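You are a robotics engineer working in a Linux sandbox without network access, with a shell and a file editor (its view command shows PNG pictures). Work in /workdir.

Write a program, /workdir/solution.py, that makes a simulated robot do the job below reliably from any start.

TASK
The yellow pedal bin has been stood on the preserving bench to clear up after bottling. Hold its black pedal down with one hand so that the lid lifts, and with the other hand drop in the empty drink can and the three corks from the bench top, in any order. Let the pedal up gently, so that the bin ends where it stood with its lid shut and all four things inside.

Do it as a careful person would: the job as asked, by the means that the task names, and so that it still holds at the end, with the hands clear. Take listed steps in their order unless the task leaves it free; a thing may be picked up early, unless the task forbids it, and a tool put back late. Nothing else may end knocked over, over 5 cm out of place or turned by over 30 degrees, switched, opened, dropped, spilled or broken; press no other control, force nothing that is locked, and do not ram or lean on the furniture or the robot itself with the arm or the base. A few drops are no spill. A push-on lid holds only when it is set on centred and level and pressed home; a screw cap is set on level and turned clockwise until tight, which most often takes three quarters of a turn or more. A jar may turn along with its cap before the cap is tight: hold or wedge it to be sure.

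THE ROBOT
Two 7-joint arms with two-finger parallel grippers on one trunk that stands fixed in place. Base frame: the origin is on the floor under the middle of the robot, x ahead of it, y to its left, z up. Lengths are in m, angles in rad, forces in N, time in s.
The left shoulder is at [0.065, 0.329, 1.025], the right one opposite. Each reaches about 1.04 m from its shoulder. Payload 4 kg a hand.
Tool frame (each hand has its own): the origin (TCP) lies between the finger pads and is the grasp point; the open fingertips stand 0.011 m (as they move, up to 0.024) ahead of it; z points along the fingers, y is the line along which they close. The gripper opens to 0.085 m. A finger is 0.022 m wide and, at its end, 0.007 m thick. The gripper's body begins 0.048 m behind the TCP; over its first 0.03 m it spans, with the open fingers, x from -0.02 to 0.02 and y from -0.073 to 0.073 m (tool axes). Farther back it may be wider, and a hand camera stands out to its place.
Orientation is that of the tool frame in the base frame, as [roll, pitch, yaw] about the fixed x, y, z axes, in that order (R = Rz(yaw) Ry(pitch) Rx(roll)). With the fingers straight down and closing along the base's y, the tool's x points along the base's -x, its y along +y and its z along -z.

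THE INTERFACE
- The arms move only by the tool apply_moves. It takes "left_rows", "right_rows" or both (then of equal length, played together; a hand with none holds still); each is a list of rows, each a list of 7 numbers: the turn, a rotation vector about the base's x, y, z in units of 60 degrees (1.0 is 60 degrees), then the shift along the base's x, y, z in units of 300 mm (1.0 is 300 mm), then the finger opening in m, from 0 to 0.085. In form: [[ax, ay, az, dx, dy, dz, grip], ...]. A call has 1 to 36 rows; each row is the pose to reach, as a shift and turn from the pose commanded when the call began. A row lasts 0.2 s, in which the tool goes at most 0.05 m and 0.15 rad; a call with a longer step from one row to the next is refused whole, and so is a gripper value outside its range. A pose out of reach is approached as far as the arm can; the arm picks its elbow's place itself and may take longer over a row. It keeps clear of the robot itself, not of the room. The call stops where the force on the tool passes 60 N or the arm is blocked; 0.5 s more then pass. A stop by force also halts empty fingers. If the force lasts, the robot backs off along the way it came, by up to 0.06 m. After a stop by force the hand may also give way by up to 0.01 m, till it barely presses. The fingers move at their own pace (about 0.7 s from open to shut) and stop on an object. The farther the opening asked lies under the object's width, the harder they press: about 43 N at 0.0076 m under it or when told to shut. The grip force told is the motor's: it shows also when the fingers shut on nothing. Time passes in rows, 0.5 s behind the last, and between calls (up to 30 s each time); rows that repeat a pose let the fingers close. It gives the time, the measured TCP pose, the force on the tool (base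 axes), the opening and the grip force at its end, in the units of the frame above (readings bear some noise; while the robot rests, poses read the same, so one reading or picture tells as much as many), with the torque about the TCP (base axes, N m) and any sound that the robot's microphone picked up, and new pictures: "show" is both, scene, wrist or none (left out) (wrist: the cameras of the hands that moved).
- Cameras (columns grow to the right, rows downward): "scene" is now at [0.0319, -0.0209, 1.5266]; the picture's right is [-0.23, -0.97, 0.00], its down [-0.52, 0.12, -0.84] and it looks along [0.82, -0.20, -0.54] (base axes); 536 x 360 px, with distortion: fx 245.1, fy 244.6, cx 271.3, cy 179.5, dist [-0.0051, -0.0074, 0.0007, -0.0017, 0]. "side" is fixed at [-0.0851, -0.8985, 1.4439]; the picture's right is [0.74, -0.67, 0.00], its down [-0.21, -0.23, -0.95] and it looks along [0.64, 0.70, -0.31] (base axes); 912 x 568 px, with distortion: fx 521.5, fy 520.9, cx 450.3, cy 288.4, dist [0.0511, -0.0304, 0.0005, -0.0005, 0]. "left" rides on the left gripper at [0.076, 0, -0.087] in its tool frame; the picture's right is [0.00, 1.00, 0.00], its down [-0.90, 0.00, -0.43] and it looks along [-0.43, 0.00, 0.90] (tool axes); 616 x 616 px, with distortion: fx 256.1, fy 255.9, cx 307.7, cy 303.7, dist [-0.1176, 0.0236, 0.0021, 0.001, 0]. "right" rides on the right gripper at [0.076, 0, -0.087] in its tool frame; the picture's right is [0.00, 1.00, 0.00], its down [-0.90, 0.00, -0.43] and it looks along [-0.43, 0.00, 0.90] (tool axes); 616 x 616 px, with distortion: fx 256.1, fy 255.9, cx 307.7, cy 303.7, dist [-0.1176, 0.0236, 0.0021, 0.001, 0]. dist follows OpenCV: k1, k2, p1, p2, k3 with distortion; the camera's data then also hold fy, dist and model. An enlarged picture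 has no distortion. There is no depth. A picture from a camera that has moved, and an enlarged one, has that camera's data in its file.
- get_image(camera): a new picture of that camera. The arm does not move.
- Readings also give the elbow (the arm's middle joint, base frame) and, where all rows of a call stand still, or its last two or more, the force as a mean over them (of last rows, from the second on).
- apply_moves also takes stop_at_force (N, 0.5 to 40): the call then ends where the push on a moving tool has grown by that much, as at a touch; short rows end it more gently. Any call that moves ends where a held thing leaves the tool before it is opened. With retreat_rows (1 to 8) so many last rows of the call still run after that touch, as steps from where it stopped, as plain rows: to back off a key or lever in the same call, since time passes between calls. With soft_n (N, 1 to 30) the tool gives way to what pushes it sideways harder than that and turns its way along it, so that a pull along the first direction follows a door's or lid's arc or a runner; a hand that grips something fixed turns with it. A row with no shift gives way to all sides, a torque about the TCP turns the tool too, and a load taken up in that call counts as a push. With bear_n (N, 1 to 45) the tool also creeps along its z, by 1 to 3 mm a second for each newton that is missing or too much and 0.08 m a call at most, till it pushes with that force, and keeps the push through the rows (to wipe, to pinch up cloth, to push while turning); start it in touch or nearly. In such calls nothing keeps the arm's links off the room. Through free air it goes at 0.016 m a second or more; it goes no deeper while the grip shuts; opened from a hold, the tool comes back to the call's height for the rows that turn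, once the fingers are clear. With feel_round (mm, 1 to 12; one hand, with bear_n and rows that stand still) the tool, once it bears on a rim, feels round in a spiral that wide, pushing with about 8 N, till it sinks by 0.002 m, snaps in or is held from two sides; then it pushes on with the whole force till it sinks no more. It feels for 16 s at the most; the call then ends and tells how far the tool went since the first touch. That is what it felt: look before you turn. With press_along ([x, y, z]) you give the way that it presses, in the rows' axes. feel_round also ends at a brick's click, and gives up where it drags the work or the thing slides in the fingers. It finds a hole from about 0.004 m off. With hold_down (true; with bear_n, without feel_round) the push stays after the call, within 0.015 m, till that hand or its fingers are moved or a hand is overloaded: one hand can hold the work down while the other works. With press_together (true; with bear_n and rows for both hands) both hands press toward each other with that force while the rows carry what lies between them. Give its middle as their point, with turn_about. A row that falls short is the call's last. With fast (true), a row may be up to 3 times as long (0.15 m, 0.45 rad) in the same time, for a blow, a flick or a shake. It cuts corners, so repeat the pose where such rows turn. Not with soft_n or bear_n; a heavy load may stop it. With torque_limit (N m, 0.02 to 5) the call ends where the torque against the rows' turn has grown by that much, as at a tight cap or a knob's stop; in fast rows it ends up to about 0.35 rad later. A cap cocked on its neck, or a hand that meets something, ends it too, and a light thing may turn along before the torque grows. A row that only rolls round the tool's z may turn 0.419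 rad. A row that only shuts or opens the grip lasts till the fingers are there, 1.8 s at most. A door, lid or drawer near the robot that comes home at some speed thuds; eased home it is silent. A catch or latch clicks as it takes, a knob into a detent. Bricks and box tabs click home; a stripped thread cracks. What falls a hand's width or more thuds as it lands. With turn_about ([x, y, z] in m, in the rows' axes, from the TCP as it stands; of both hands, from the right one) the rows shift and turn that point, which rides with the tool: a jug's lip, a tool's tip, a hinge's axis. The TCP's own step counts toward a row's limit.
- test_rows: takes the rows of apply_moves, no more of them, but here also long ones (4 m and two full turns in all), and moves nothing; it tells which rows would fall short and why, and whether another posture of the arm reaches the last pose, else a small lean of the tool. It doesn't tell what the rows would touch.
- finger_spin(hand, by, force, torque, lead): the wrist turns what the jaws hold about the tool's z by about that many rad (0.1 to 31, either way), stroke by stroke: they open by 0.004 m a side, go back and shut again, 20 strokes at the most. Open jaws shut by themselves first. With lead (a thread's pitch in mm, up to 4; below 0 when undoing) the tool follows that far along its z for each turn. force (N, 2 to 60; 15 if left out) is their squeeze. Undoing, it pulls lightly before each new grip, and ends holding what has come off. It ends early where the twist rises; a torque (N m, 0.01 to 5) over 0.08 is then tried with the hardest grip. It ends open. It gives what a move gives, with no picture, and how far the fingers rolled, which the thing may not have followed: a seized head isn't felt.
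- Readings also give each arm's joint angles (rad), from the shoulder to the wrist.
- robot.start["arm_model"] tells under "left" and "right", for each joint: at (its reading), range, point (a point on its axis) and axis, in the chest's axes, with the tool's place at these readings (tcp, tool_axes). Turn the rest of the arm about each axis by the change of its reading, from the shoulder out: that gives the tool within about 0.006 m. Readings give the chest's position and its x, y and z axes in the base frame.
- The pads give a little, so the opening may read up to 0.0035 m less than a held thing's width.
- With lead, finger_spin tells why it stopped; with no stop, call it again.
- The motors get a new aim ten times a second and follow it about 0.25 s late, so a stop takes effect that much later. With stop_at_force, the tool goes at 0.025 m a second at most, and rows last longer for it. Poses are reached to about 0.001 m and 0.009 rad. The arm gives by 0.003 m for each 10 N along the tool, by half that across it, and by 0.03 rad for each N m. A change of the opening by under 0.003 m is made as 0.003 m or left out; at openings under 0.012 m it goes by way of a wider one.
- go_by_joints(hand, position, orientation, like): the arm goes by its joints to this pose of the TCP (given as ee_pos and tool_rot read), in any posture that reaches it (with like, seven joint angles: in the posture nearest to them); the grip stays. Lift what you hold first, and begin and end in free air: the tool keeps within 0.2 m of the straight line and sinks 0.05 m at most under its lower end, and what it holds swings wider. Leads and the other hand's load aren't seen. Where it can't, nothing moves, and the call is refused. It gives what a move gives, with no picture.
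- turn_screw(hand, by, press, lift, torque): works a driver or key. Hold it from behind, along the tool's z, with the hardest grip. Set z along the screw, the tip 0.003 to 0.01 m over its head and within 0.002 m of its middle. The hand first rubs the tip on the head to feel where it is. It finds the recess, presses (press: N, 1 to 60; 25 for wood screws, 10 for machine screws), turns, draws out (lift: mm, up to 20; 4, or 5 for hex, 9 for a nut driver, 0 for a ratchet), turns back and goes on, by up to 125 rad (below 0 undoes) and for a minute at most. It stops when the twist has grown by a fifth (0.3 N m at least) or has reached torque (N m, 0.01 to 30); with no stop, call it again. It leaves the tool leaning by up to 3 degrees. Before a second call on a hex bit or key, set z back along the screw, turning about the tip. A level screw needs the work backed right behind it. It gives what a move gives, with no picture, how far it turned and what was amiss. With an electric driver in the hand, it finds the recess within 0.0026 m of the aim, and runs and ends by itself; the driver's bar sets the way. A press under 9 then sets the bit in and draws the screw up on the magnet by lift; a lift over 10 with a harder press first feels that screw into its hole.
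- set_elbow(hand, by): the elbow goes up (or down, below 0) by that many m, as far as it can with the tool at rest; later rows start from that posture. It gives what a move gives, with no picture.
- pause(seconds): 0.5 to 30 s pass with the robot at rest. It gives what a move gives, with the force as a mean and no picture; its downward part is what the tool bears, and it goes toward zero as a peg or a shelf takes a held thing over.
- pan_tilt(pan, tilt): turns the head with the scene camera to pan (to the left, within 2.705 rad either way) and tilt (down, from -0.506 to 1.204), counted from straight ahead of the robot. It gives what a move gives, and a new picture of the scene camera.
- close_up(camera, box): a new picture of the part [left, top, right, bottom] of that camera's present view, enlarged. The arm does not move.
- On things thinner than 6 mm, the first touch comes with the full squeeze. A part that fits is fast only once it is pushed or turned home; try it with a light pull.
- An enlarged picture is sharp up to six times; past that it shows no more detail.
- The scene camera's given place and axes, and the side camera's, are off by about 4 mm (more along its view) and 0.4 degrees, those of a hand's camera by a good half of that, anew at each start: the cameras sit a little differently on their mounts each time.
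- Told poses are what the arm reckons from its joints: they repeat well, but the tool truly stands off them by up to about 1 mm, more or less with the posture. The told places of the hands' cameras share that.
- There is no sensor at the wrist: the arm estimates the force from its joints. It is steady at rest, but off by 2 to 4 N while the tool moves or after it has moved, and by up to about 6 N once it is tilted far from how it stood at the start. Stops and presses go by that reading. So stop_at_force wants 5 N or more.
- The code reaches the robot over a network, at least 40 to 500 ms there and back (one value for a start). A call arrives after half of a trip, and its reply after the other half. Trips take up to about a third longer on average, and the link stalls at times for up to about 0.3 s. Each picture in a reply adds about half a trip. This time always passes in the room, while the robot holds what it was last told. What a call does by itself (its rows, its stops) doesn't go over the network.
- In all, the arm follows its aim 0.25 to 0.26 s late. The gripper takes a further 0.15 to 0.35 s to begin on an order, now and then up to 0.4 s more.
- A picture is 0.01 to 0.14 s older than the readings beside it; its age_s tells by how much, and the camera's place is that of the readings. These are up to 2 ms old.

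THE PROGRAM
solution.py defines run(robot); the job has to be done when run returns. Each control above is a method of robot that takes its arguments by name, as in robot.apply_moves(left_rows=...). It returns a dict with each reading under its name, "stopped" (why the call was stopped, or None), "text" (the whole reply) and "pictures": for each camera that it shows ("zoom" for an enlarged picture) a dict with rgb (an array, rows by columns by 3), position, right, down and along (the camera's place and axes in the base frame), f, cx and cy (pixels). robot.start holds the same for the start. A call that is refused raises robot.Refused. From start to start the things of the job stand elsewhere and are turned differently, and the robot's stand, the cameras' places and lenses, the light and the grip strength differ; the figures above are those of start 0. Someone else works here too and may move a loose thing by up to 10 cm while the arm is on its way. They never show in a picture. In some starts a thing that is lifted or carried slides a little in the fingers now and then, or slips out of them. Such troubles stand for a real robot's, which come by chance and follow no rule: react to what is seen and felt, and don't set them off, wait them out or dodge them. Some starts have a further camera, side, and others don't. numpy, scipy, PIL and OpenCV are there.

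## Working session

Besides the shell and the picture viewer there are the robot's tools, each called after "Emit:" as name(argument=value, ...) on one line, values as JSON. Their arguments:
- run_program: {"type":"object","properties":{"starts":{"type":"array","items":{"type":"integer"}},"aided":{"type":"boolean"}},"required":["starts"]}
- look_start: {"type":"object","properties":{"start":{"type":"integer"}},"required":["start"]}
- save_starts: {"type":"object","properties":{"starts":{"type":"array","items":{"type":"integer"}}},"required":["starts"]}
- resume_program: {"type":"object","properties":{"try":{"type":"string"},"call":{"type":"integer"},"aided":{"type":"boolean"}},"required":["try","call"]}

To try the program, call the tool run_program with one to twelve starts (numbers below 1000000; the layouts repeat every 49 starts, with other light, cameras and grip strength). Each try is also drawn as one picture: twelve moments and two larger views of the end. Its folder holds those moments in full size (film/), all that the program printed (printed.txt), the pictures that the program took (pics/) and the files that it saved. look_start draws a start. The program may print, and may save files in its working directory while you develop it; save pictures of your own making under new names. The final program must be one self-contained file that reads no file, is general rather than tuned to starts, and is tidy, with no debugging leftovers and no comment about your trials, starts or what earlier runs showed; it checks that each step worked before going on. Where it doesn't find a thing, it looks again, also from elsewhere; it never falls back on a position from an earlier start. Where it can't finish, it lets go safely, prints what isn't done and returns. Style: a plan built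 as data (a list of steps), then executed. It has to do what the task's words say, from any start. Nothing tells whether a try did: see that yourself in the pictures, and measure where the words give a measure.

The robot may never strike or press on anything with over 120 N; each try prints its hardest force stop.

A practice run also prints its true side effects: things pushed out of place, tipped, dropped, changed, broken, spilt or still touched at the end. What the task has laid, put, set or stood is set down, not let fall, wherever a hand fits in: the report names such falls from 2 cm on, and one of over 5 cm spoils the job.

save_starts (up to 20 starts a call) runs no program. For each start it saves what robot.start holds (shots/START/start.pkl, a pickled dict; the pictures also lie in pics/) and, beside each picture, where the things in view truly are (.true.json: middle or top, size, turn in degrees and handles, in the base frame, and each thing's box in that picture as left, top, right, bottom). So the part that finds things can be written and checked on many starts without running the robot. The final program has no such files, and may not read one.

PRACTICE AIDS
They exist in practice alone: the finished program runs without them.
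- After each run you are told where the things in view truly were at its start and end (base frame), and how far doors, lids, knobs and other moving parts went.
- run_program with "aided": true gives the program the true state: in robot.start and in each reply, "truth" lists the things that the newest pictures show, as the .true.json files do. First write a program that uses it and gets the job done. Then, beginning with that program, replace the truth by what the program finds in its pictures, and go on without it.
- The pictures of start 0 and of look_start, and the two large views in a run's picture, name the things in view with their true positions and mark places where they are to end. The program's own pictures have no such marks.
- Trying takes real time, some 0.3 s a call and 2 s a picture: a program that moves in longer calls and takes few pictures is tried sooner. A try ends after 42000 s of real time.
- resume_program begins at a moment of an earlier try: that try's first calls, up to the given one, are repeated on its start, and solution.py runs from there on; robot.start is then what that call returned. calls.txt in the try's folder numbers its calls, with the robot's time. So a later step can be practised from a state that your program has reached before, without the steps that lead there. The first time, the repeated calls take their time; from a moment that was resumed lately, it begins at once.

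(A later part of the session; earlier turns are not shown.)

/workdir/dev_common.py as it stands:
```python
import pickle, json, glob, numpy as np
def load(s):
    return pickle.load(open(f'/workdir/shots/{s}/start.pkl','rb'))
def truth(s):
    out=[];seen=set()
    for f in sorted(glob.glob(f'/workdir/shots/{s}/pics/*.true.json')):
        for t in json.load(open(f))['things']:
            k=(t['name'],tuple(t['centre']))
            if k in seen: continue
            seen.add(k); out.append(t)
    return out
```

```bash
cd /workdir; python3 -c "
from dev_common import *
for s in range(52):
    T=truth(s); d=load(s)
    b=[t for t in T if t['name']=='yellow recycling bin'][0]
    a=(b['yaw']-90+180)%360-180
    c=b['centre']
    p=np.array(c[:2])+0.151*np.array([np.cos(np.radians(a)),np.sin(np.radians(a))])
    can=[t['centre'][:2] for t in T if ' can' in t['name'] and 'empty' in t['name']]
    ck=[t['centre'][:2] for t in T if t['name']=='cork']
    print(s,'bin',c,'pedaldir',a,'pedal',p.round(2),'can',can,'corks',ck, len(d['pictures']))
"
python3 -c "
from dev_common import *
import collections
C=collections.Counter()
for s in range(52):
    for t in truth(s): C[(t['name'],str(t.get('size')),t.get('tilt'))]+=1
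for k,v in C.most_common(): print(k,v)
"
```

```text
0 bin [0.809, 0.07, 1.032] pedaldir 131.0 pedal [0.71 0.18] can [[0.532, -0.604]] corks [[0.562, -0.006], [0.519, -0.087], [0.465, -0.041]] 4
1 bin [0.536, 0.41, 1.032] pedaldir 61.0 pedal [0.61 0.54] can [[0.573, 0.117]] corks [[0.252, 0.437], [0.187, 0.464], [0.524, 0.674]] 4
2 bin [0.818, -0.108, 1.032] pedaldir -165.0 pedal [ 0.67 -0.15] can [[0.5, -0.306]] corks [[0.49, 0.251], [0.535, 0.206], [0.815, 0.182]] 4
3 bin [0.867, 0.107, 1.032] pedaldir 62.0 pedal [0.94 0.24] can [[0.587, -0.322]] corks [[0.486, 0.196], [0.586, 0.301], [0.641, 0.139]] 4
4 bin [0.86, 0.155, 1.032] pedaldir -10.0 pedal [1.01 0.13] can [[0.551, -0.09]] corks [[0.614, 0.35], [0.589, 0.507], [0.528, 0.008]] 4
5 bin [0.81, -0.15, 1.032] pedaldir -101.0 pedal [ 0.78 -0.3 ] can [[0.528, -0.328]] corks [[0.501, -0.122], [0.599, -0.064], [0.478, 0.083]] 4
6 bin [0.728, 0.175, 1.032] pedaldir -4.0 pedal [0.88 0.16] can [[0.609, -0.204]] corks [[0.563, 0.329], [0.541, 0.532], [0.554, 0.212]] 4
7 bin [0.895, 0.048, 1.032] pedaldir -70.0 pedal [ 0.95 -0.09] can [[0.546, -0.564]] corks [[0.515, -0.179], [0.49, 0.155], [0.678, 0.141]] 4
8 bin [0.894, 0.005, 1.032] pedaldir 115.0 pedal [0.83 0.14] can [[0.538, -0.583]] corks [[0.512, -0.024], [0.523, 0.286], [0.598, 0.076]] 4
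9 bin [0.859, 0.041, 1.032] pedaldir 25.0 pedal [1.  0.1] can [[0.563, -0.535]] corks [[0.615, 0.201], [0.597, 0.4], [0.606, -0.053]] 4
10 bin [0.817, -0.094, 1.032] pedaldir -158.0 pedal [ 0.68 -0.15] can [[0.65, -0.322]] corks [[0.576, -0.137], [0.611, 0.307], [0.524, 0.204]] 4
11 bin [0.912, 0.075, 1.032] pedaldir -139.0 pedal [ 0.8  -0.02] can [[0.589, -0.231]] corks [[0.596, 0.242], [0.468, 0.19], [0.635, 0.015]] 4
12 bin [0.827, 0.08, 1.032] pedaldir -166.0 pedal [0.68 0.04] can [[0.558, -0.065]] corks [[0.563, 0.229], [0.501, 0.216], [0.523, 0.352]] 4
13 bin [0.848, -0.131, 1.032] pedaldir -84.0 pedal [ 0.86 -0.28] can [[0.594, -0.427]] corks [[0.569, -0.11], [0.616, 0.133], [0.638, 0.0]] 4
14 bin [0.875, 0.047, 1.032] pedaldir -64.0 pedal [ 0.94 -0.09] can [[0.5, -0.203]] corks [[0.59, 0.311], [0.501, 0.443], [0.587, 0.168]] 4
15 bin [0.687, 0.078, 1.032] pedaldir 160.0 pedal [0.55 0.13] can [[0.53, -0.23]] corks [[0.483, 0.054], [0.551, 0.327], [0.631, 0.33]] 4
16 bin [0.908, -0.107, 1.032] pedaldir 94.0 pedal [0.9  0.04] can [[0.544, -0.502]] corks [[0.596, -0.09], [0.479, 0.154], [0.746, 0.21]] 4
17 bin [0.696, -0.093, 1.032] pedaldir 77.0 pedal [0.73 0.05] can [[0.535, -0.476]] corks [[0.554, 0.228], [0.483, 0.152], [0.739, 0.248]] 4
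18 bin [0.818, -0.006, 1.032] pedaldir 66.0 pedal [0.88 0.13] can [[0.501, -0.303]] corks [[0.597, -0.087], [0.474, 0.104], [0.652, 0.346]] 4
19 bin [0.705, -0.013, 1.032] pedaldir -88.0 pedal [ 0.71 -0.16] can [[0.555, -0.235]] corks [[0.603, 0.299], [0.602, 0.156], [0.853, 0.265]] 4
20 bin [0.87, -0.061, 1.032] pedaldir 98.0 pedal [0.85 0.09] can [[0.654, -0.298]] corks [[0.664, 0.264], [0.583, 0.157], [0.514, 0.267]] 4
21 bin [0.881, -0.031, 1.032] pedaldir -167.0 pedal [ 0.73 -0.06] can [[0.54, -0.403]] corks [[0.656, -0.13], [0.639, 0.069], [0.702, 0.164]] 4
22 bin [0.795, 0.509, 1.032] pedaldir -135.0 pedal [0.69 0.4 ] can [[0.578, 0.218]] corks [[0.525, 0.36], [0.338, 0.436], [0.663, 0.6]] 4
23 bin [0.92, -0.13, 1.032] pedaldir 161.0 pedal [ 0.78 -0.08] can [[0.508, -0.465]] corks [[0.485, -0.049], [0.508, 0.118], [0.632, 0.085]] 4
24 bin [0.817, -0.109, 1.032] pedaldir 96.0 pedal [0.8  0.04] can [[0.512, -0.281]] corks [[0.525, 0.246], [0.466, 0.193], [0.627, 0.071]] 4
25 bin [0.874, 0.015, 1.032] pedaldir -151.0 pedal [ 0.74 -0.06] can [[0.511, -0.161]] corks [[0.576, 0.254], [0.499, 0.15], [0.56, 0.149]] 4
26 bin [0.846, -0.032, 1.032] pedaldir -98.0 pedal [ 0.82 -0.18] can [[0.531, -0.372]] corks [[0.546, 0.313], [0.499, 0.305], [0.511, 0.395]] 4
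27 bin [0.878, 0.001, 1.032] pedaldir 51.0 pedal [0.97 0.12] can [[0.598, -0.297]] corks [[0.583, 0.234], [0.48, 0.429], [0.608, 0.132]] 4
28 bin [0.818, 0.025, 1.032] pedaldir 97.0 pedal [0.8  0.17] can [[0.574, -0.128]] corks [[0.542, 0.377], [0.597, 0.295], [0.614, 0.108]] 4
29 bin [0.928, -0.057, 1.032] pedaldir 125.0 pedal [0.84 0.07] can [[0.647, -0.202]] corks [[0.664, 0.38], [0.529, 0.383], [0.651, 0.202]] 4
30 bin [0.919, -0.172, 1.032] pedaldir -131.0 pedal [ 0.82 -0.29] can [[0.605, -0.47]] corks [[0.538, -0.041], [0.641, -0.139], [0.754, 0.112]] 4
31 bin [0.917, -0.052, 1.032] pedaldir 141.0 pedal [0.8  0.04] can [[0.547, -0.24]] corks [[0.584, 0.153], [0.467, 0.242], [0.551, 0.347]] 4
32 bin [0.844, -0.128, 1.032] pedaldir -124.0 pedal [ 0.76 -0.25] can [[0.649, -0.551]] corks [[0.532, -0.08], [0.612, 0.384], [0.621, 0.025]] 4
33 bin [0.922, -0.196, 1.032] pedaldir 30.0 pedal [ 1.05 -0.12] can [[0.622, -0.365]] corks [[0.662, -0.224], [0.549, -0.019], [0.697, 0.025]] 4
34 bin [0.842, -0.105, 1.032] pedaldir -62.0 pedal [ 0.91 -0.24] can [[0.545, -0.543]] corks [[0.521, 0.084], [0.496, 0.011], [0.643, -0.024]] 4
35 bin [0.9, -0.074, 1.032] pedaldir 111.0 pedal [0.85 0.07] can [[0.495, -0.287]] corks [[0.587, 0.214], [0.462, 0.493], [0.774, 0.124]] 4
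36 bin [0.945, -0.188, 1.032] pedaldir -89.0 pedal [ 0.95 -0.34] can [[0.546, -0.125]] corks [[0.608, 0.021], [0.574, 0.462], [0.771, 0.209]] 4
37 bin [0.732, -0.101, 1.032] pedaldir 69.0 pedal [0.79 0.04] can [[0.544, -0.439]] corks [[0.479, -0.099], [0.489, 0.468], [0.48, 0.242]] 4
38 bin [0.879, 0.008, 1.032] pedaldir 145.0 pedal [0.76 0.09] can [[0.562, -0.482]] corks [[0.529, 0.061], [0.559, -0.17], [0.631, 0.048]] 4
39 bin [0.905, -0.166, 1.032] pedaldir 138.0 pedal [ 0.79 -0.06] can [[0.531, -0.392]] corks [[0.541, 0.313], [0.537, 0.262], [0.817, 0.169]] 4
40 bin [0.919, -0.094, 1.032] pedaldir -101.0 pedal [ 0.89 -0.24] can [[0.543, -0.285]] corks [[0.466, 0.292], [0.557, 0.22], [0.706, 0.256]] 4
41 bin [0.89, 0.049, 1.032] pedaldir 136.0 pedal [0.78 0.15] can [[0.586, -0.082]] corks [[0.532, 0.033], [0.557, 0.212], [0.684, 0.01]] 4
42 bin [0.916, -0.078, 1.032] pedaldir -56.0 pedal [ 1.  -0.2] can [[0.483, -0.357]] corks [[0.512, 0.094], [0.588, 0.153], [0.484, 0.011]] 4
43 bin [0.937, -0.138, 1.032] pedaldir -69.0 pedal [ 0.99 -0.28] can [[0.544, -0.387]] corks [[0.54, -0.028], [0.588, 0.116], [0.805, 0.096]] 4
44 bin [0.846, 0.043, 1.032] pedaldir -85.0 pedal [ 0.86 -0.11] can [[0.481, -0.265]] corks [[0.514, 0.364], [0.514, 0.089], [0.715, 0.205]] 4
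45 bin [0.705, -0.009, 1.032] pedaldir 2.0 pedal [ 0.86 -0.  ] can [[0.508, -0.286]] corks [[0.488, 0.282], [0.522, 0.228], [0.615, 0.319]] 4
46 bin [0.951, 0.044, 1.032] pedaldir 168.0 pedal [0.8  0.08] can [[0.613, -0.167]] corks [[0.535, 0.038], [0.664, 0.279], [0.54, 0.119]] 4
47 bin [0.887, -0.098, 1.032] pedaldir -46.0 pedal [ 0.99 -0.21] can [[0.611, -0.253]] corks [[0.58, 0.055], [0.499, 0.226], [0.584, 0.261]] 4
48 bin [0.853, -0.05, 1.032] pedaldir -99.0 pedal [ 0.83 -0.2 ] can [[0.579, -0.519]] corks [[0.482, 0.04], [0.608, 0.055], [0.8, 0.217]] 4
49 bin [0.809, 0.07, 1.032] pedaldir 131.0 pedal [0.71 0.18] can [[0.532, -0.604]] corks [[0.562, -0.006], [0.519, -0.087], [0.465, -0.041]] 4
50 bin [0.536, 0.41, 1.032] pedaldir 61.0 pedal [0.61 0.54] can [[0.573, 0.117]] corks [[0.252, 0.437], [0.187, 0.464], [0.524, 0.674]] 4
51 bin [0.818, -0.108, 1.032] pedaldir -165.0 pedal [ 0.67 -0.15] can [[0.5, -0.306]] corks [[0.49, 0.251], [0.535, 0.206], [0.815, 0.182]] 4
('cork', '[0.024, 0.024, 0.042]', 0) 156
('empty lemonade can', '[0.066, 0.066, 0.115]', 0) 52
('yellow recycling bin', '[0.25, 0.25, 0.345]', 0) 52
('vinegar cruet', '[0.064, 0.061, 0.085]', 0) 50
('lettuce', '[0.114, 0.113, 0.092]', 0) 47
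('vinegar crock tap', 'None', None) 35
('yellow recycling bin pedal', 'None', None) 10
('yellow recycling bin lid', 'None', None) 5
('tall fridge-freezer fridge door', 'None', None) 3
```

```bash
cd /workdir; mkdir -p view; python3 -c "
from dev_common import *
from PIL import Image, ImageDraw
for k in range(5):
    W=Image.new('RGB',(536*3,360*4))
    for i in range(12):
        s=k*12+i
        if s>51: break
        im=Image.fromarray(load(s)['pictures']['scene']['rgb']); ImageDraw.Draw(im).text((5,5),str(s),fill=(0,255,0))
        W.paste(im,(536*(i%3),360*(i//3)))
    W.save(f'view/scene_{k}.png')
"
```

```text
(no output)
```

View /workdir/view/scene_0.png

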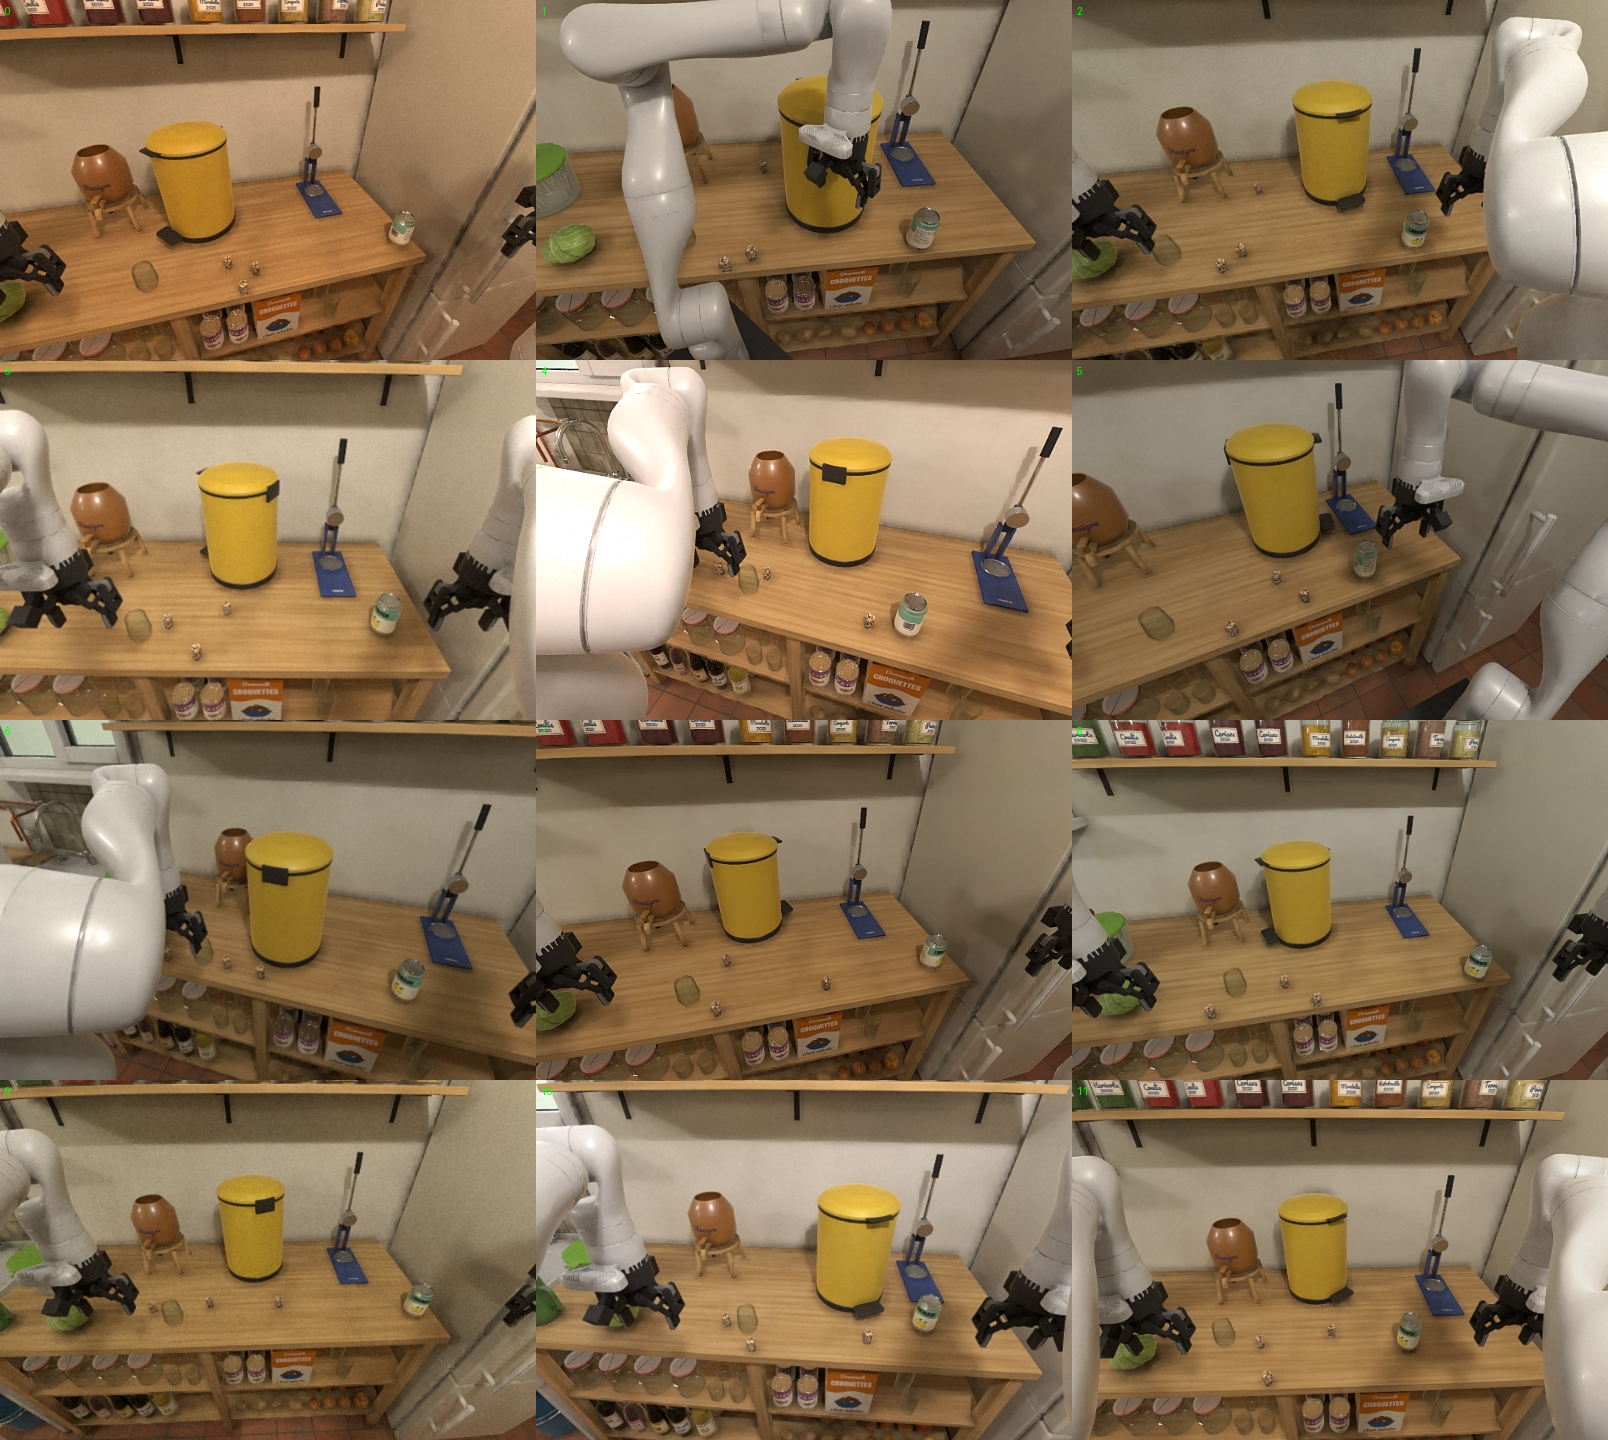

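View /workdir/view/scene_1.png

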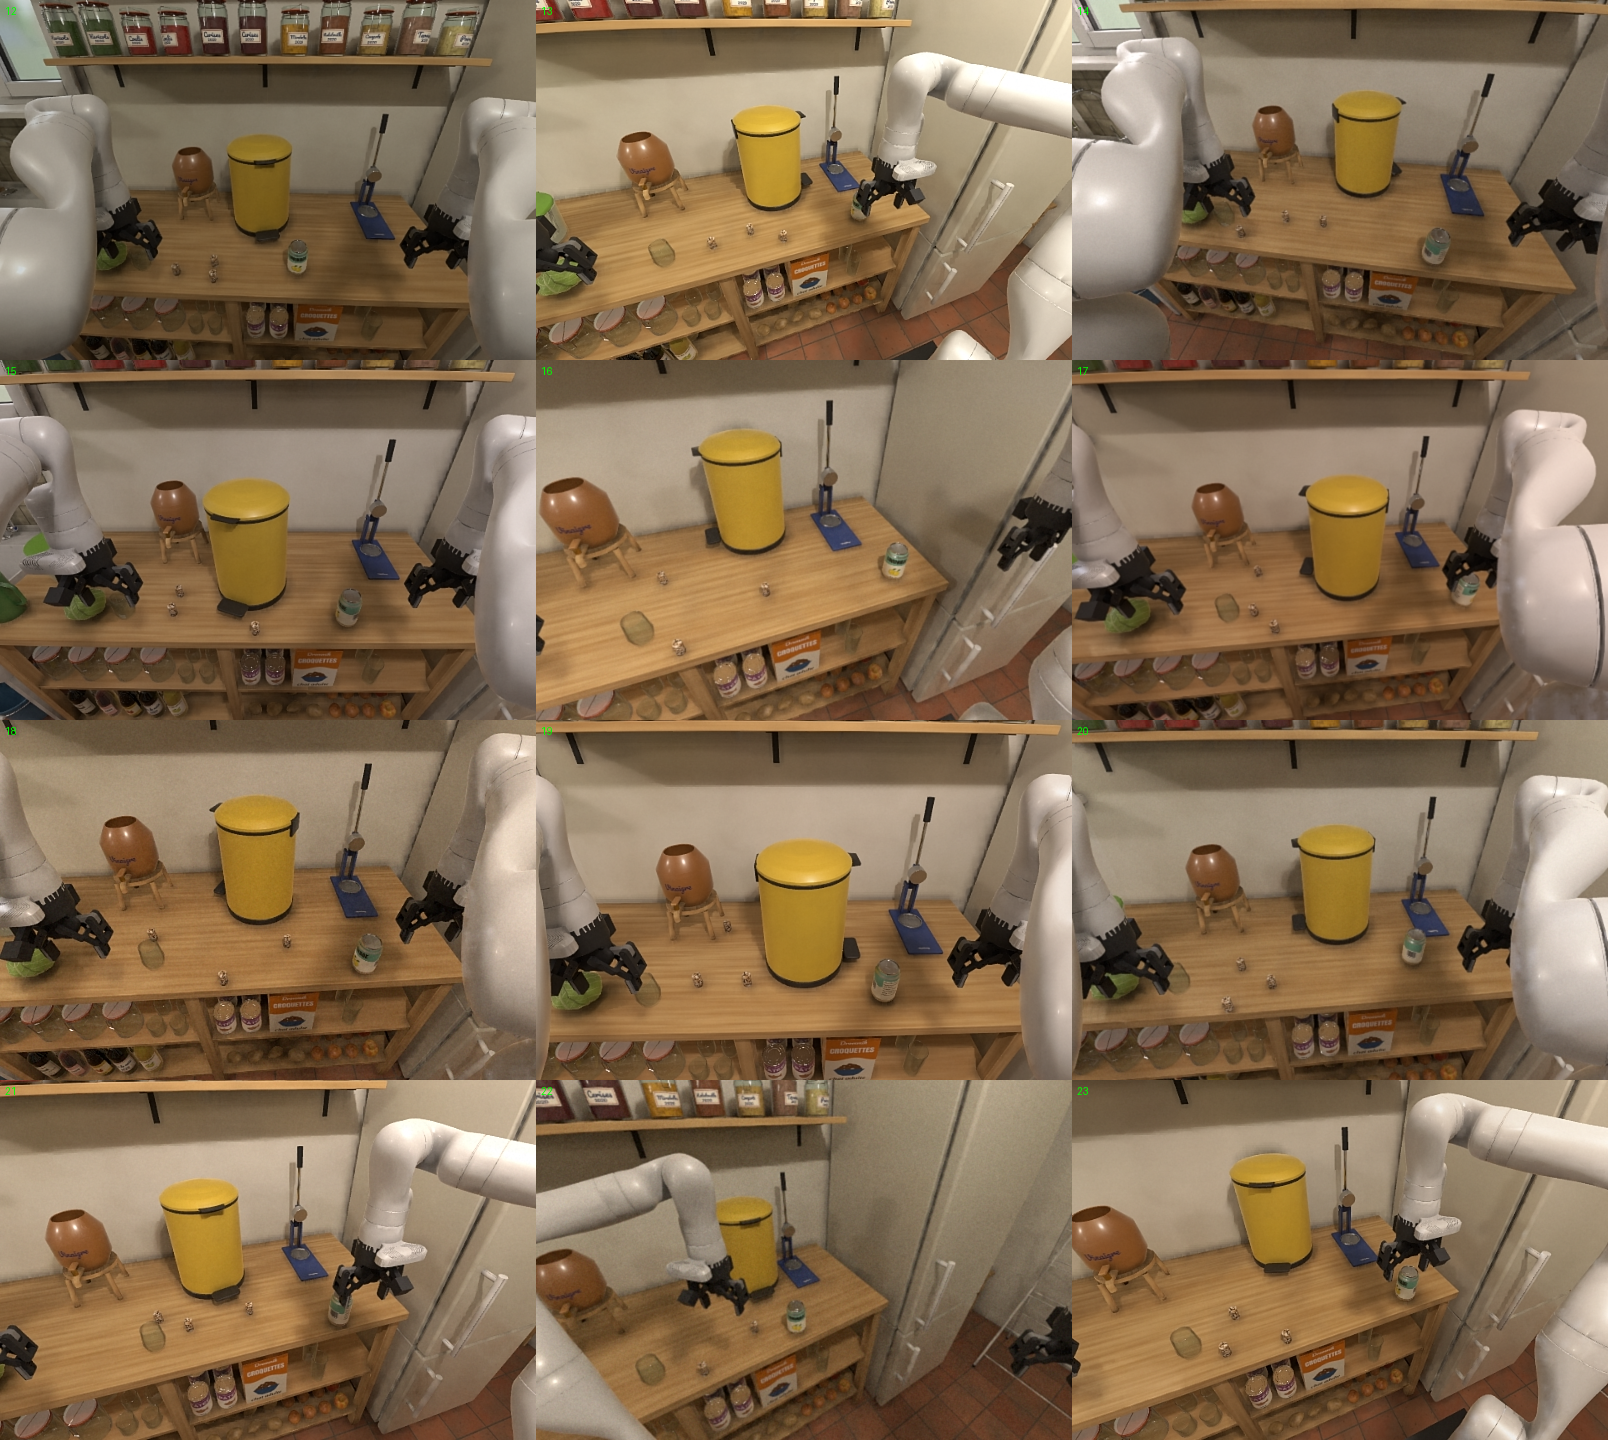

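View /workdir/view/scene_2.png

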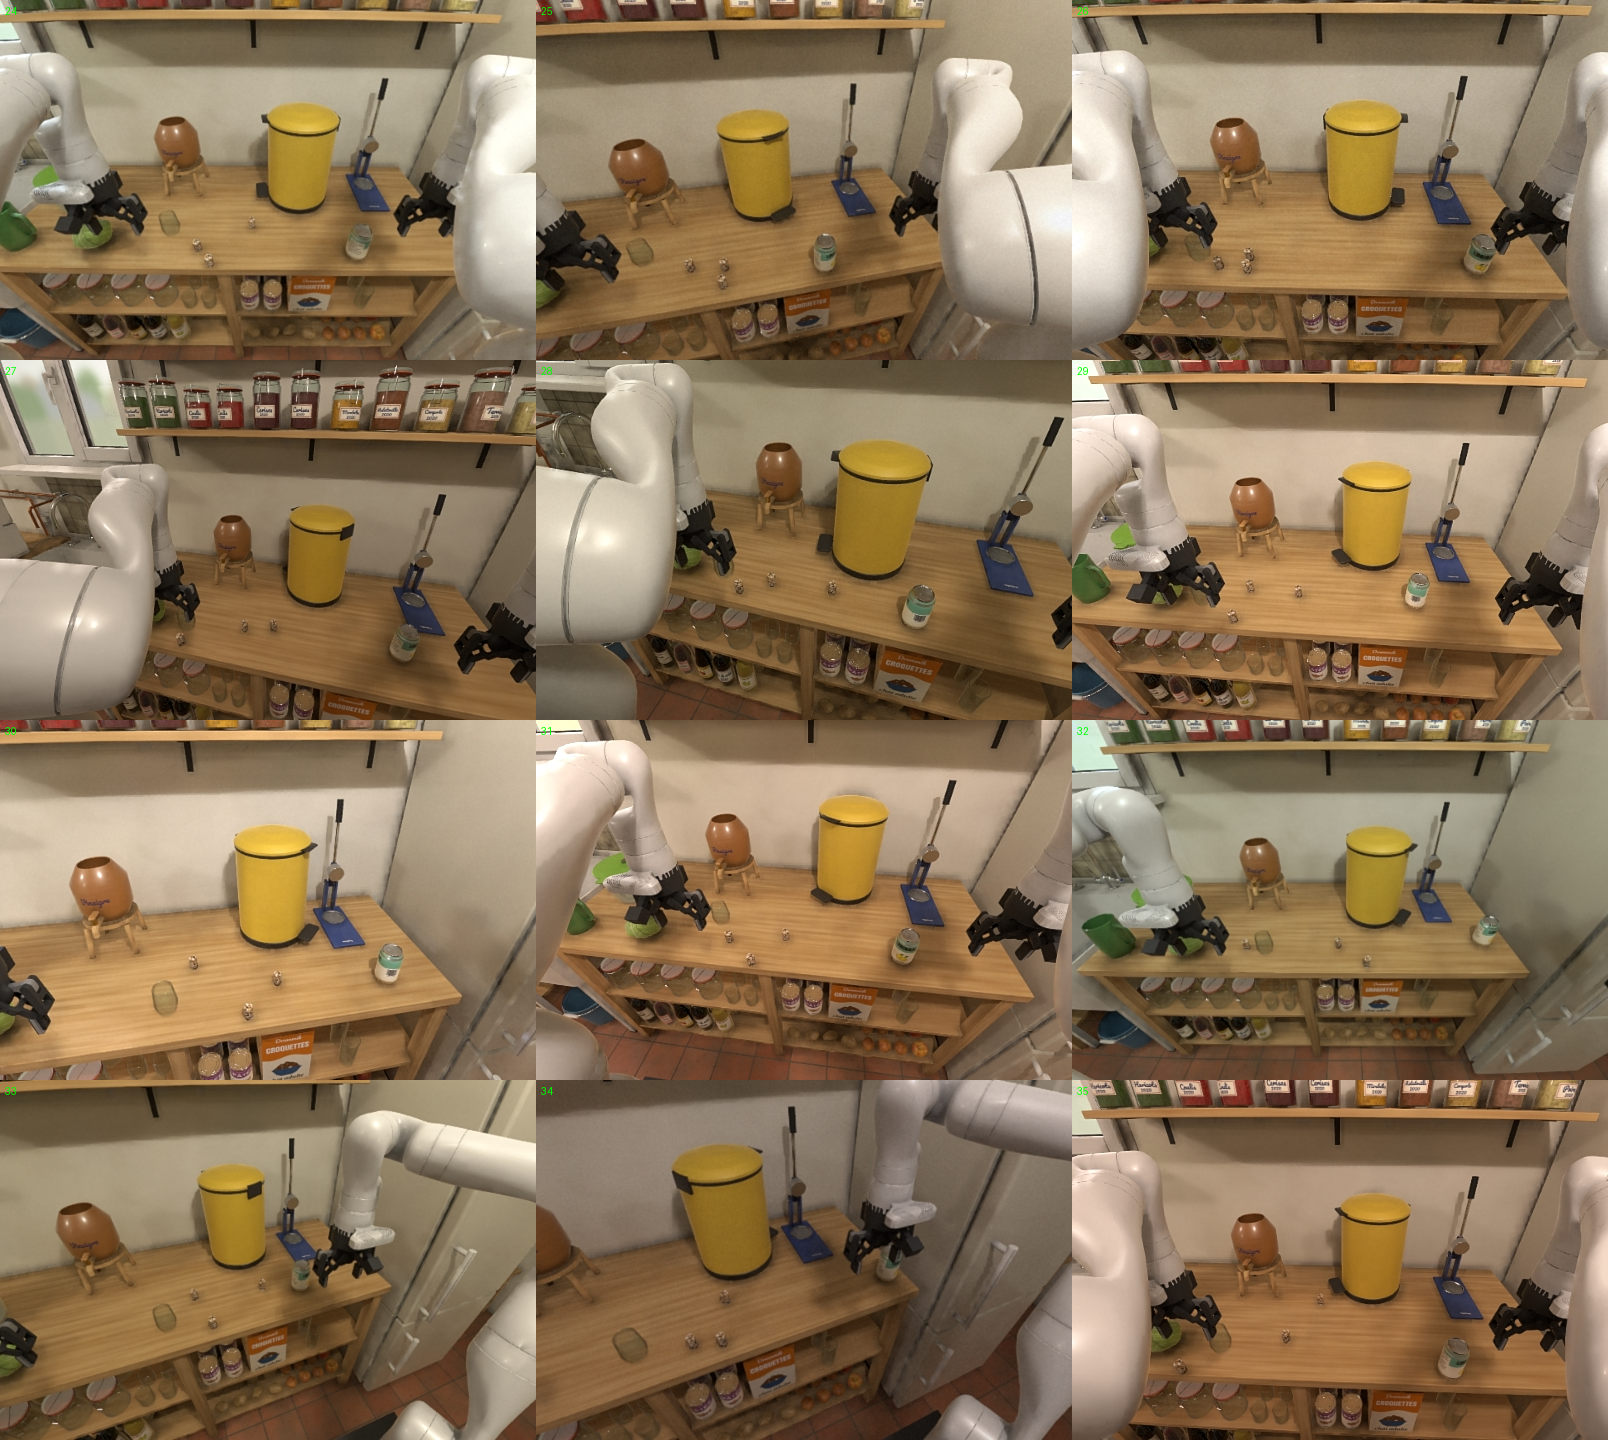

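View /workdir/view/scene_3.png

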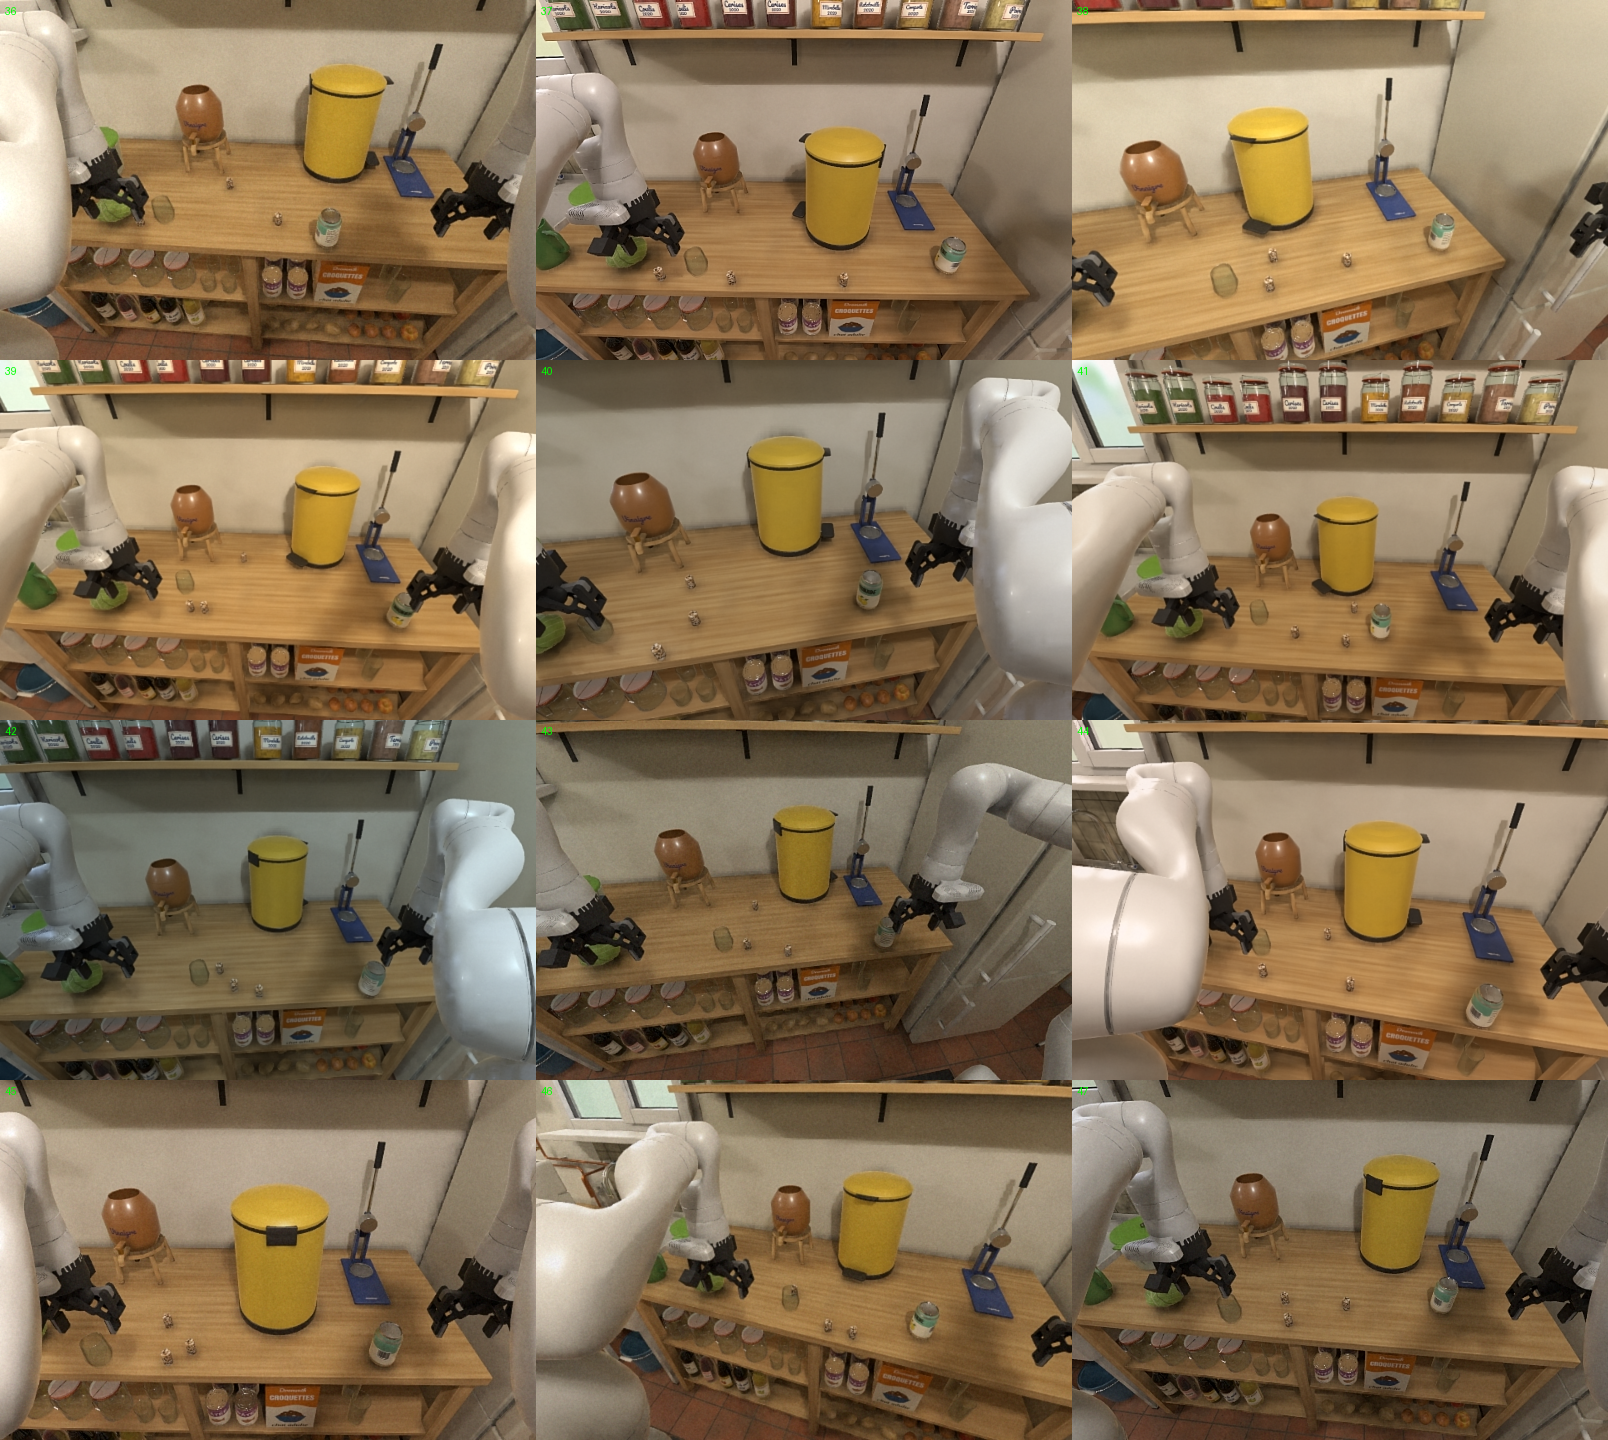

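```bash
cd /workdir; python3 -c "
from dev_common import *
for s in range(49):
    T=truth(s); d=load(s)
    g=lambda n:[(t['centre'][:2],t.get('yaw')) for t in T if t['name']==n]
    print(s,'cruet',g('vinegar cruet'),'lett',g('lettuce'),'tap',g('vinegar crock tap'),g('tall fridge-freezer fridge door'))
"
```

```text
0 cruet [([0.55, 0.231], -90.0)] lett [([0.55, 0.6], -90.0)] tap [([0.765, 0.38], None)] [([0.401, -1.019], None)]
1 cruet [] lett [] tap [] []
2 cruet [([0.55, 0.408], -90.0)] lett [([0.55, 0.6], -90.0)] tap [([0.765, 0.38], None)] []
3 cruet [([0.55, 0.367], -90.0)] lett [] tap [] []
4 cruet [([0.55, 0.38], -90.0)] lett [([0.55, 0.65], -90.0)] tap [([0.765, 0.43], None)] []
5 cruet [([0.55, 0.25], -90.0)] lett [([0.55, 0.6], -90.0)] tap [([0.765, 0.38], None)] []
6 cruet [([0.566, 0.41], -90.0)] lett [([0.6, 0.65], -90.0)] tap [] []
7 cruet [([0.55, 0.24], -90.0)] lett [([0.55, 0.6], -90.0)] tap [([0.765, 0.38], None)] []
8 cruet [([0.6, 0.228], -90.0)] lett [([0.6, 0.55], -90.0)] tap [] []
9 cruet [([0.55, 0.31], -90.0)] lett [([0.55, 0.65], -90.0)] tap [([0.765, 0.43], None)] [([0.401, -0.969], None)]
10 cruet [([0.6, 0.233], -90.0)] lett [([0.6, 0.65], -90.0)] tap [] []
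11 cruet [([0.617, 0.36], -90.0)] lett [([0.55, 0.6], -90.0)] tap [([0.765, 0.38], None)] []
12 cruet [([0.55, 0.485], -90.0)] lett [([0.55, 0.6], -90.0)] tap [([0.765, 0.38], None)] []
13 cruet [([0.6, 0.279], -90.0)] lett [([0.6, 0.55], -90.0)] tap [] []
14 cruet [([0.55, 0.524], -90.0)] lett [([0.55, 0.65], -90.0)] tap [([0.765, 0.43], None)] []
15 cruet [([0.55, 0.481], -90.0)] lett [([0.55, 0.6], -90.0)] tap [([0.765, 0.38], None)] []
16 cruet [([0.55, 0.247], -90.0)] lett [([0.55, 0.6], -90.0)] tap [([0.765, 0.38], None)] []
17 cruet [([0.55, 0.303], -90.0)] lett [([0.55, 0.6], -90.0)] tap [([0.765, 0.38], None)] []
18 cruet [([0.55, 0.314], -90.0)] lett [([0.55, 0.65], -90.0)] tap [([0.765, 0.43], None)] []
19 cruet [([0.55, 0.416], -90.0)] lett [([0.55, 0.6], -90.0)] tap [([0.765, 0.38], None)] []
20 cruet [([0.6, 0.431], -90.0)] lett [([0.6, 0.6], -90.0)] tap [] []
21 cruet [([0.6, 0.167], -90.0)] lett [([0.6, 0.6], -90.0)] tap [] []
22 cruet [([0.283, 0.566], -45.0)] lett [] tap [] []
23 cruet [([0.55, 0.208], -90.0)] lett [([0.55, 0.6], -90.0)] tap [([0.765, 0.38], None)] []
24 cruet [([0.602, 0.36], -90.0)] lett [([0.55, 0.6], -90.0)] tap [([0.765, 0.38], None)] []
25 cruet [([0.64, 0.41], -90.0)] lett [([0.55, 0.65], -90.0)] tap [([0.765, 0.43], None)] []
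26 cruet [([0.55, 0.468], -90.0)] lett [([0.55, 0.65], -90.0)] tap [([0.765, 0.43], None)] []
27 cruet [([0.55, 0.447], -90.0)] lett [([0.55, 0.6], -90.0)] tap [([0.765, 0.38], None)] []
28 cruet [([0.6, 0.457], -90.0)] lett [([0.6, 0.6], -90.0)] tap [] []
29 cruet [([0.6, 0.516], -90.0)] lett [([0.6, 0.65], -90.0)] tap [] []
30 cruet [([0.6, 0.175], -90.0)] lett [([0.6, 0.6], -90.0)] tap [] []
31 cruet [([0.642, 0.41], -90.0)] lett [([0.55, 0.65], -90.0)] tap [([0.765, 0.43], None)] []
32 cruet [([0.6, 0.305], -90.0)] lett [([0.6, 0.6], -90.0)] tap [] []
33 cruet [([0.6, 0.122], -90.0)] lett [([0.6, 0.55], -90.0)] tap [] []
34 cruet [([0.55, 0.22], -90.0)] lett [([0.55, 0.65], -90.0)] tap [([0.765, 0.43], None)] []
35 cruet [([0.55, 0.413], -90.0)] lett [([0.55, 0.6], -90.0)] tap [([0.765, 0.38], None)] []
36 cruet [([0.6, 0.388], -90.0)] lett [([0.6, 0.55], -90.0)] tap [([0.815, 0.33], None)] []
37 cruet [([0.519, 0.36], -90.0)] lett [([0.55, 0.6], -90.0)] tap [([0.765, 0.38], None)] []
38 cruet [([0.55, 0.175], -90.0)] lett [([0.55, 0.6], -90.0)] tap [([0.765, 0.38], None)] []
39 cruet [([0.631, 0.36], -90.0)] lett [([0.55, 0.6], -90.0)] tap [([0.765, 0.38], None)] []
40 cruet [([0.55, 0.461], -90.0)] lett [([0.55, 0.6], -90.0)] tap [([0.765, 0.38], None)] []
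41 cruet [([0.614, 0.36], -90.0)] lett [([0.55, 0.6], -90.0)] tap [([0.765, 0.38], None)] []
42 cruet [([0.55, 0.214], -90.0)] lett [([0.55, 0.6], -90.0)] tap [([0.765, 0.38], None)] []
43 cruet [([0.6, 0.197], -90.0)] lett [([0.6, 0.6], -90.0)] tap [] []
44 cruet [([0.607, 0.41], -90.0)] lett [([0.55, 0.65], -90.0)] tap [([0.765, 0.43], None)] []
45 cruet [([0.489, 0.46], -90.0)] lett [] tap [([0.765, 0.48], None)] []
46 cruet [([0.6, 0.27], -90.0)] lett [([0.6, 0.6], -90.0)] tap [] []
47 cruet [([0.506, 0.41], -90.0)] lett [([0.55, 0.65], -90.0)] tap [([0.765, 0.43], None)] []
48 cruet [([0.55, 0.214], -90.0)] lett [([0.55, 0.6], -90.0)] tap [([0.765, 0.38], None)] []
```

```bash
cd /workdir; mkdir -p dev; cat > dev/explib.py <<'E'
import numpy as np, pickle, cv2
from scipy.spatial.transform import Rotation as Rot
def unit(v): v=np.asarray(v,float); return v/np.linalg.norm(v)
def frame(heading,pitch,roll=0):
    """z along heading, pitched down; roll 0: camera on top"""
    h,p,r=np.radians([heading,pitch,roll])
    z=np.array([np.cos(h)*np.cos(p),np.sin(h)*np.cos(p),-np.sin(p)])
    x=np.array([np.cos(h)*np.sin(p),np.sin(h)*np.sin(p),np.cos(p)])
    y=np.cross(z,x)
    return np.column_stack([x,y,z])@Rot.from_rotvec([0,0,r]).as_matrix()
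class X:
    def __init__(s,robot):
        s.r=robot; s.last=robot.start; s.grip={'left':.085,'right':.085}; s.saved={}
        s.cmd={h:s.pose(h) for h in ('left','right')}
    def pose(s,h): return np.array(s.last[h+'_ee_pos']),Rot.from_euler('xyz',s.last[h+'_tool_rot']).as_matrix()
    def rows(s,h,p,R,g,n):
        p0,R0=s.cmd[h]; rv=Rot.from_matrix(R@R0.T).as_rotvec()
        return [list(map(float,[*(rv*k/n/(np.pi/3)),*((p-p0)*k/n/.3),g])) for k in range(1,n+1)]
    def move(s,goals,step=.04,n=None,hold=0,quiet=False,**kw):
        N=1; G={}
        for h,(p,R,g) in goals.items():
            p0,R0=s.cmd[h]; p=p0 if p is None else np.array(p,float); R=R0 if R is None else R; g=s.grip[h] if g is None else g
            G[h]=(p,R,g); N=max(N,int(np.ceil(np.linalg.norm(p-p0)/step)),int(np.ceil(Rot.from_matrix(R@R0.T).magnitude()/.13)))
        N=n or N
        a={}
        for h,(p,R,g) in G.items():
            rw=s.rows(h,p,R,g,N); a[h+'_rows']=rw+[rw[-1]]*hold; s.grip[h]=g
        s.last=s.r.apply_moves(**a,**kw)
        for h,(p,R,g) in G.items():
            q,Q=s.pose(h)
            s.cmd[h]=(p,R) if (s.last['stopped'] is None and np.linalg.norm(p-q)<.015) else (q,Q)
            if not quiet: print(h,'t',s.last['time'],'goal',p.round(4),'at',q,'F',s.last[h+'_wrist_force'],'gap',s.last[h+'_finger_gap'],s.last[h+'_grip_force'],'q',s.last[h+'_joint angles'],'elbow',s.last[h+'_elbow'],s.last['stopped'])
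        return s.last
    def joints(s,h,p,R,like=None):
        kw={} if like is None else {'like':list(map(float,like))}
        s.last=s.r.go_by_joints(hand=h,position=list(map(float,p)),orientation=list(map(float,Rot.from_matrix(R).as_euler('xyz'))),**kw)
        s.cmd[h]=s.pose(h); print('joints',h,s.last['time'],s.cmd[h][0],s.last[h+'_joint angles'],s.last[h+'_elbow'],s.last['stopped'])
    def pic(s,name,cam,box=None):
        r=s.r.get_image(camera=cam) if box is None else s.r.close_up(camera=cam,box=[int(b) for b in box])
        p=r['pictures'][cam if box is None else 'zoom']; s.saved[name]=(p,r.get('truth'),{k:v for k,v in r.items() if k not in('pictures','truth')})
        cv2.imwrite(name+'.png',p['rgb'][...,::-1]); return r
    def dump(s): pickle.dump(s.saved,open('saved.pkl','wb'))
def thing(r,name):
    T=r['truth']; T=T['things'] if isinstance(T,dict) else T
    return [t for t in T if t['name']==name]
E
cat dev/explib.py > solution.py; cat >> solution.py <<'E'
def run(robot):
    x=X(robot)
    print(type(robot.start['truth']))
    r=x.pic('z_bin','scene',[130,110,270,255]); print(r['text']); print({k:v for k,v in r['pictures']['zoom'].items() if k!='rgb'}, r['pictures']['zoom']['rgb'].shape)
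    x.pic('z_corks','scene',[120,240,280,310])
    x.pic('z_all','scene',[0,0,536,360])
    x.pic('z_can','scene',[280,80,430,260])
    b=np.array([.809,.07]); th=np.radians(131); u=np.array([np.cos(th),np.sin(th)])
    R=frame(-15,50,0)
    x.move({'left':([.45,.33,1.15],frame(-15,80,180),0.)})
    p=np.array([*(b+.157*u),.97])
    print(robot.test_rows(left_rows=x.rows('left',p+[-.1,.03,.1],R,0,1))['text'])
    x.joints('left',p+[-.1,.03,.1],R)
    x.pic('w1','left')
    x.move({'left':(p,R,0.)})
    x.pic('w2','left')
    x.move({'left':(p+[0,0,-.035],R,0.)})
    for k in range(24):
        r=x.move({'left':(x.cmd['left'][0]+[0,0,-.002],None,None)},hold=2,quiet=True)
        print(round(x.cmd['left'][0][2],4),r['left_ee_pos'],r['left_wrist_force'],r['stopped'],[l for l in r['text'].split('\n') if 'sound' in l or 'mean' in l])
        if k%4==3:
            r=x.pic(f's{k}','scene'); print([(t['name'],t.get('now'),t['centre'],t.get('tilt')) for t in (r['truth']['things'] if isinstance(r['truth'],dict) else r['truth']) if 'bin' in t['name']])
        if abs(r['left_wrist_force'][2])>35: break
    print(r['text'])
    x.pic('z_open','scene',[110,10,290,255]); x.pic('side_open','side'); x.pic('w3','left')
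    r=x.move({'left':(x.cmd['left'][0]+[0,0,.05],None,None)},n=30); print(r['text'])
    x.dump()
E
```

```text
(no output)
```

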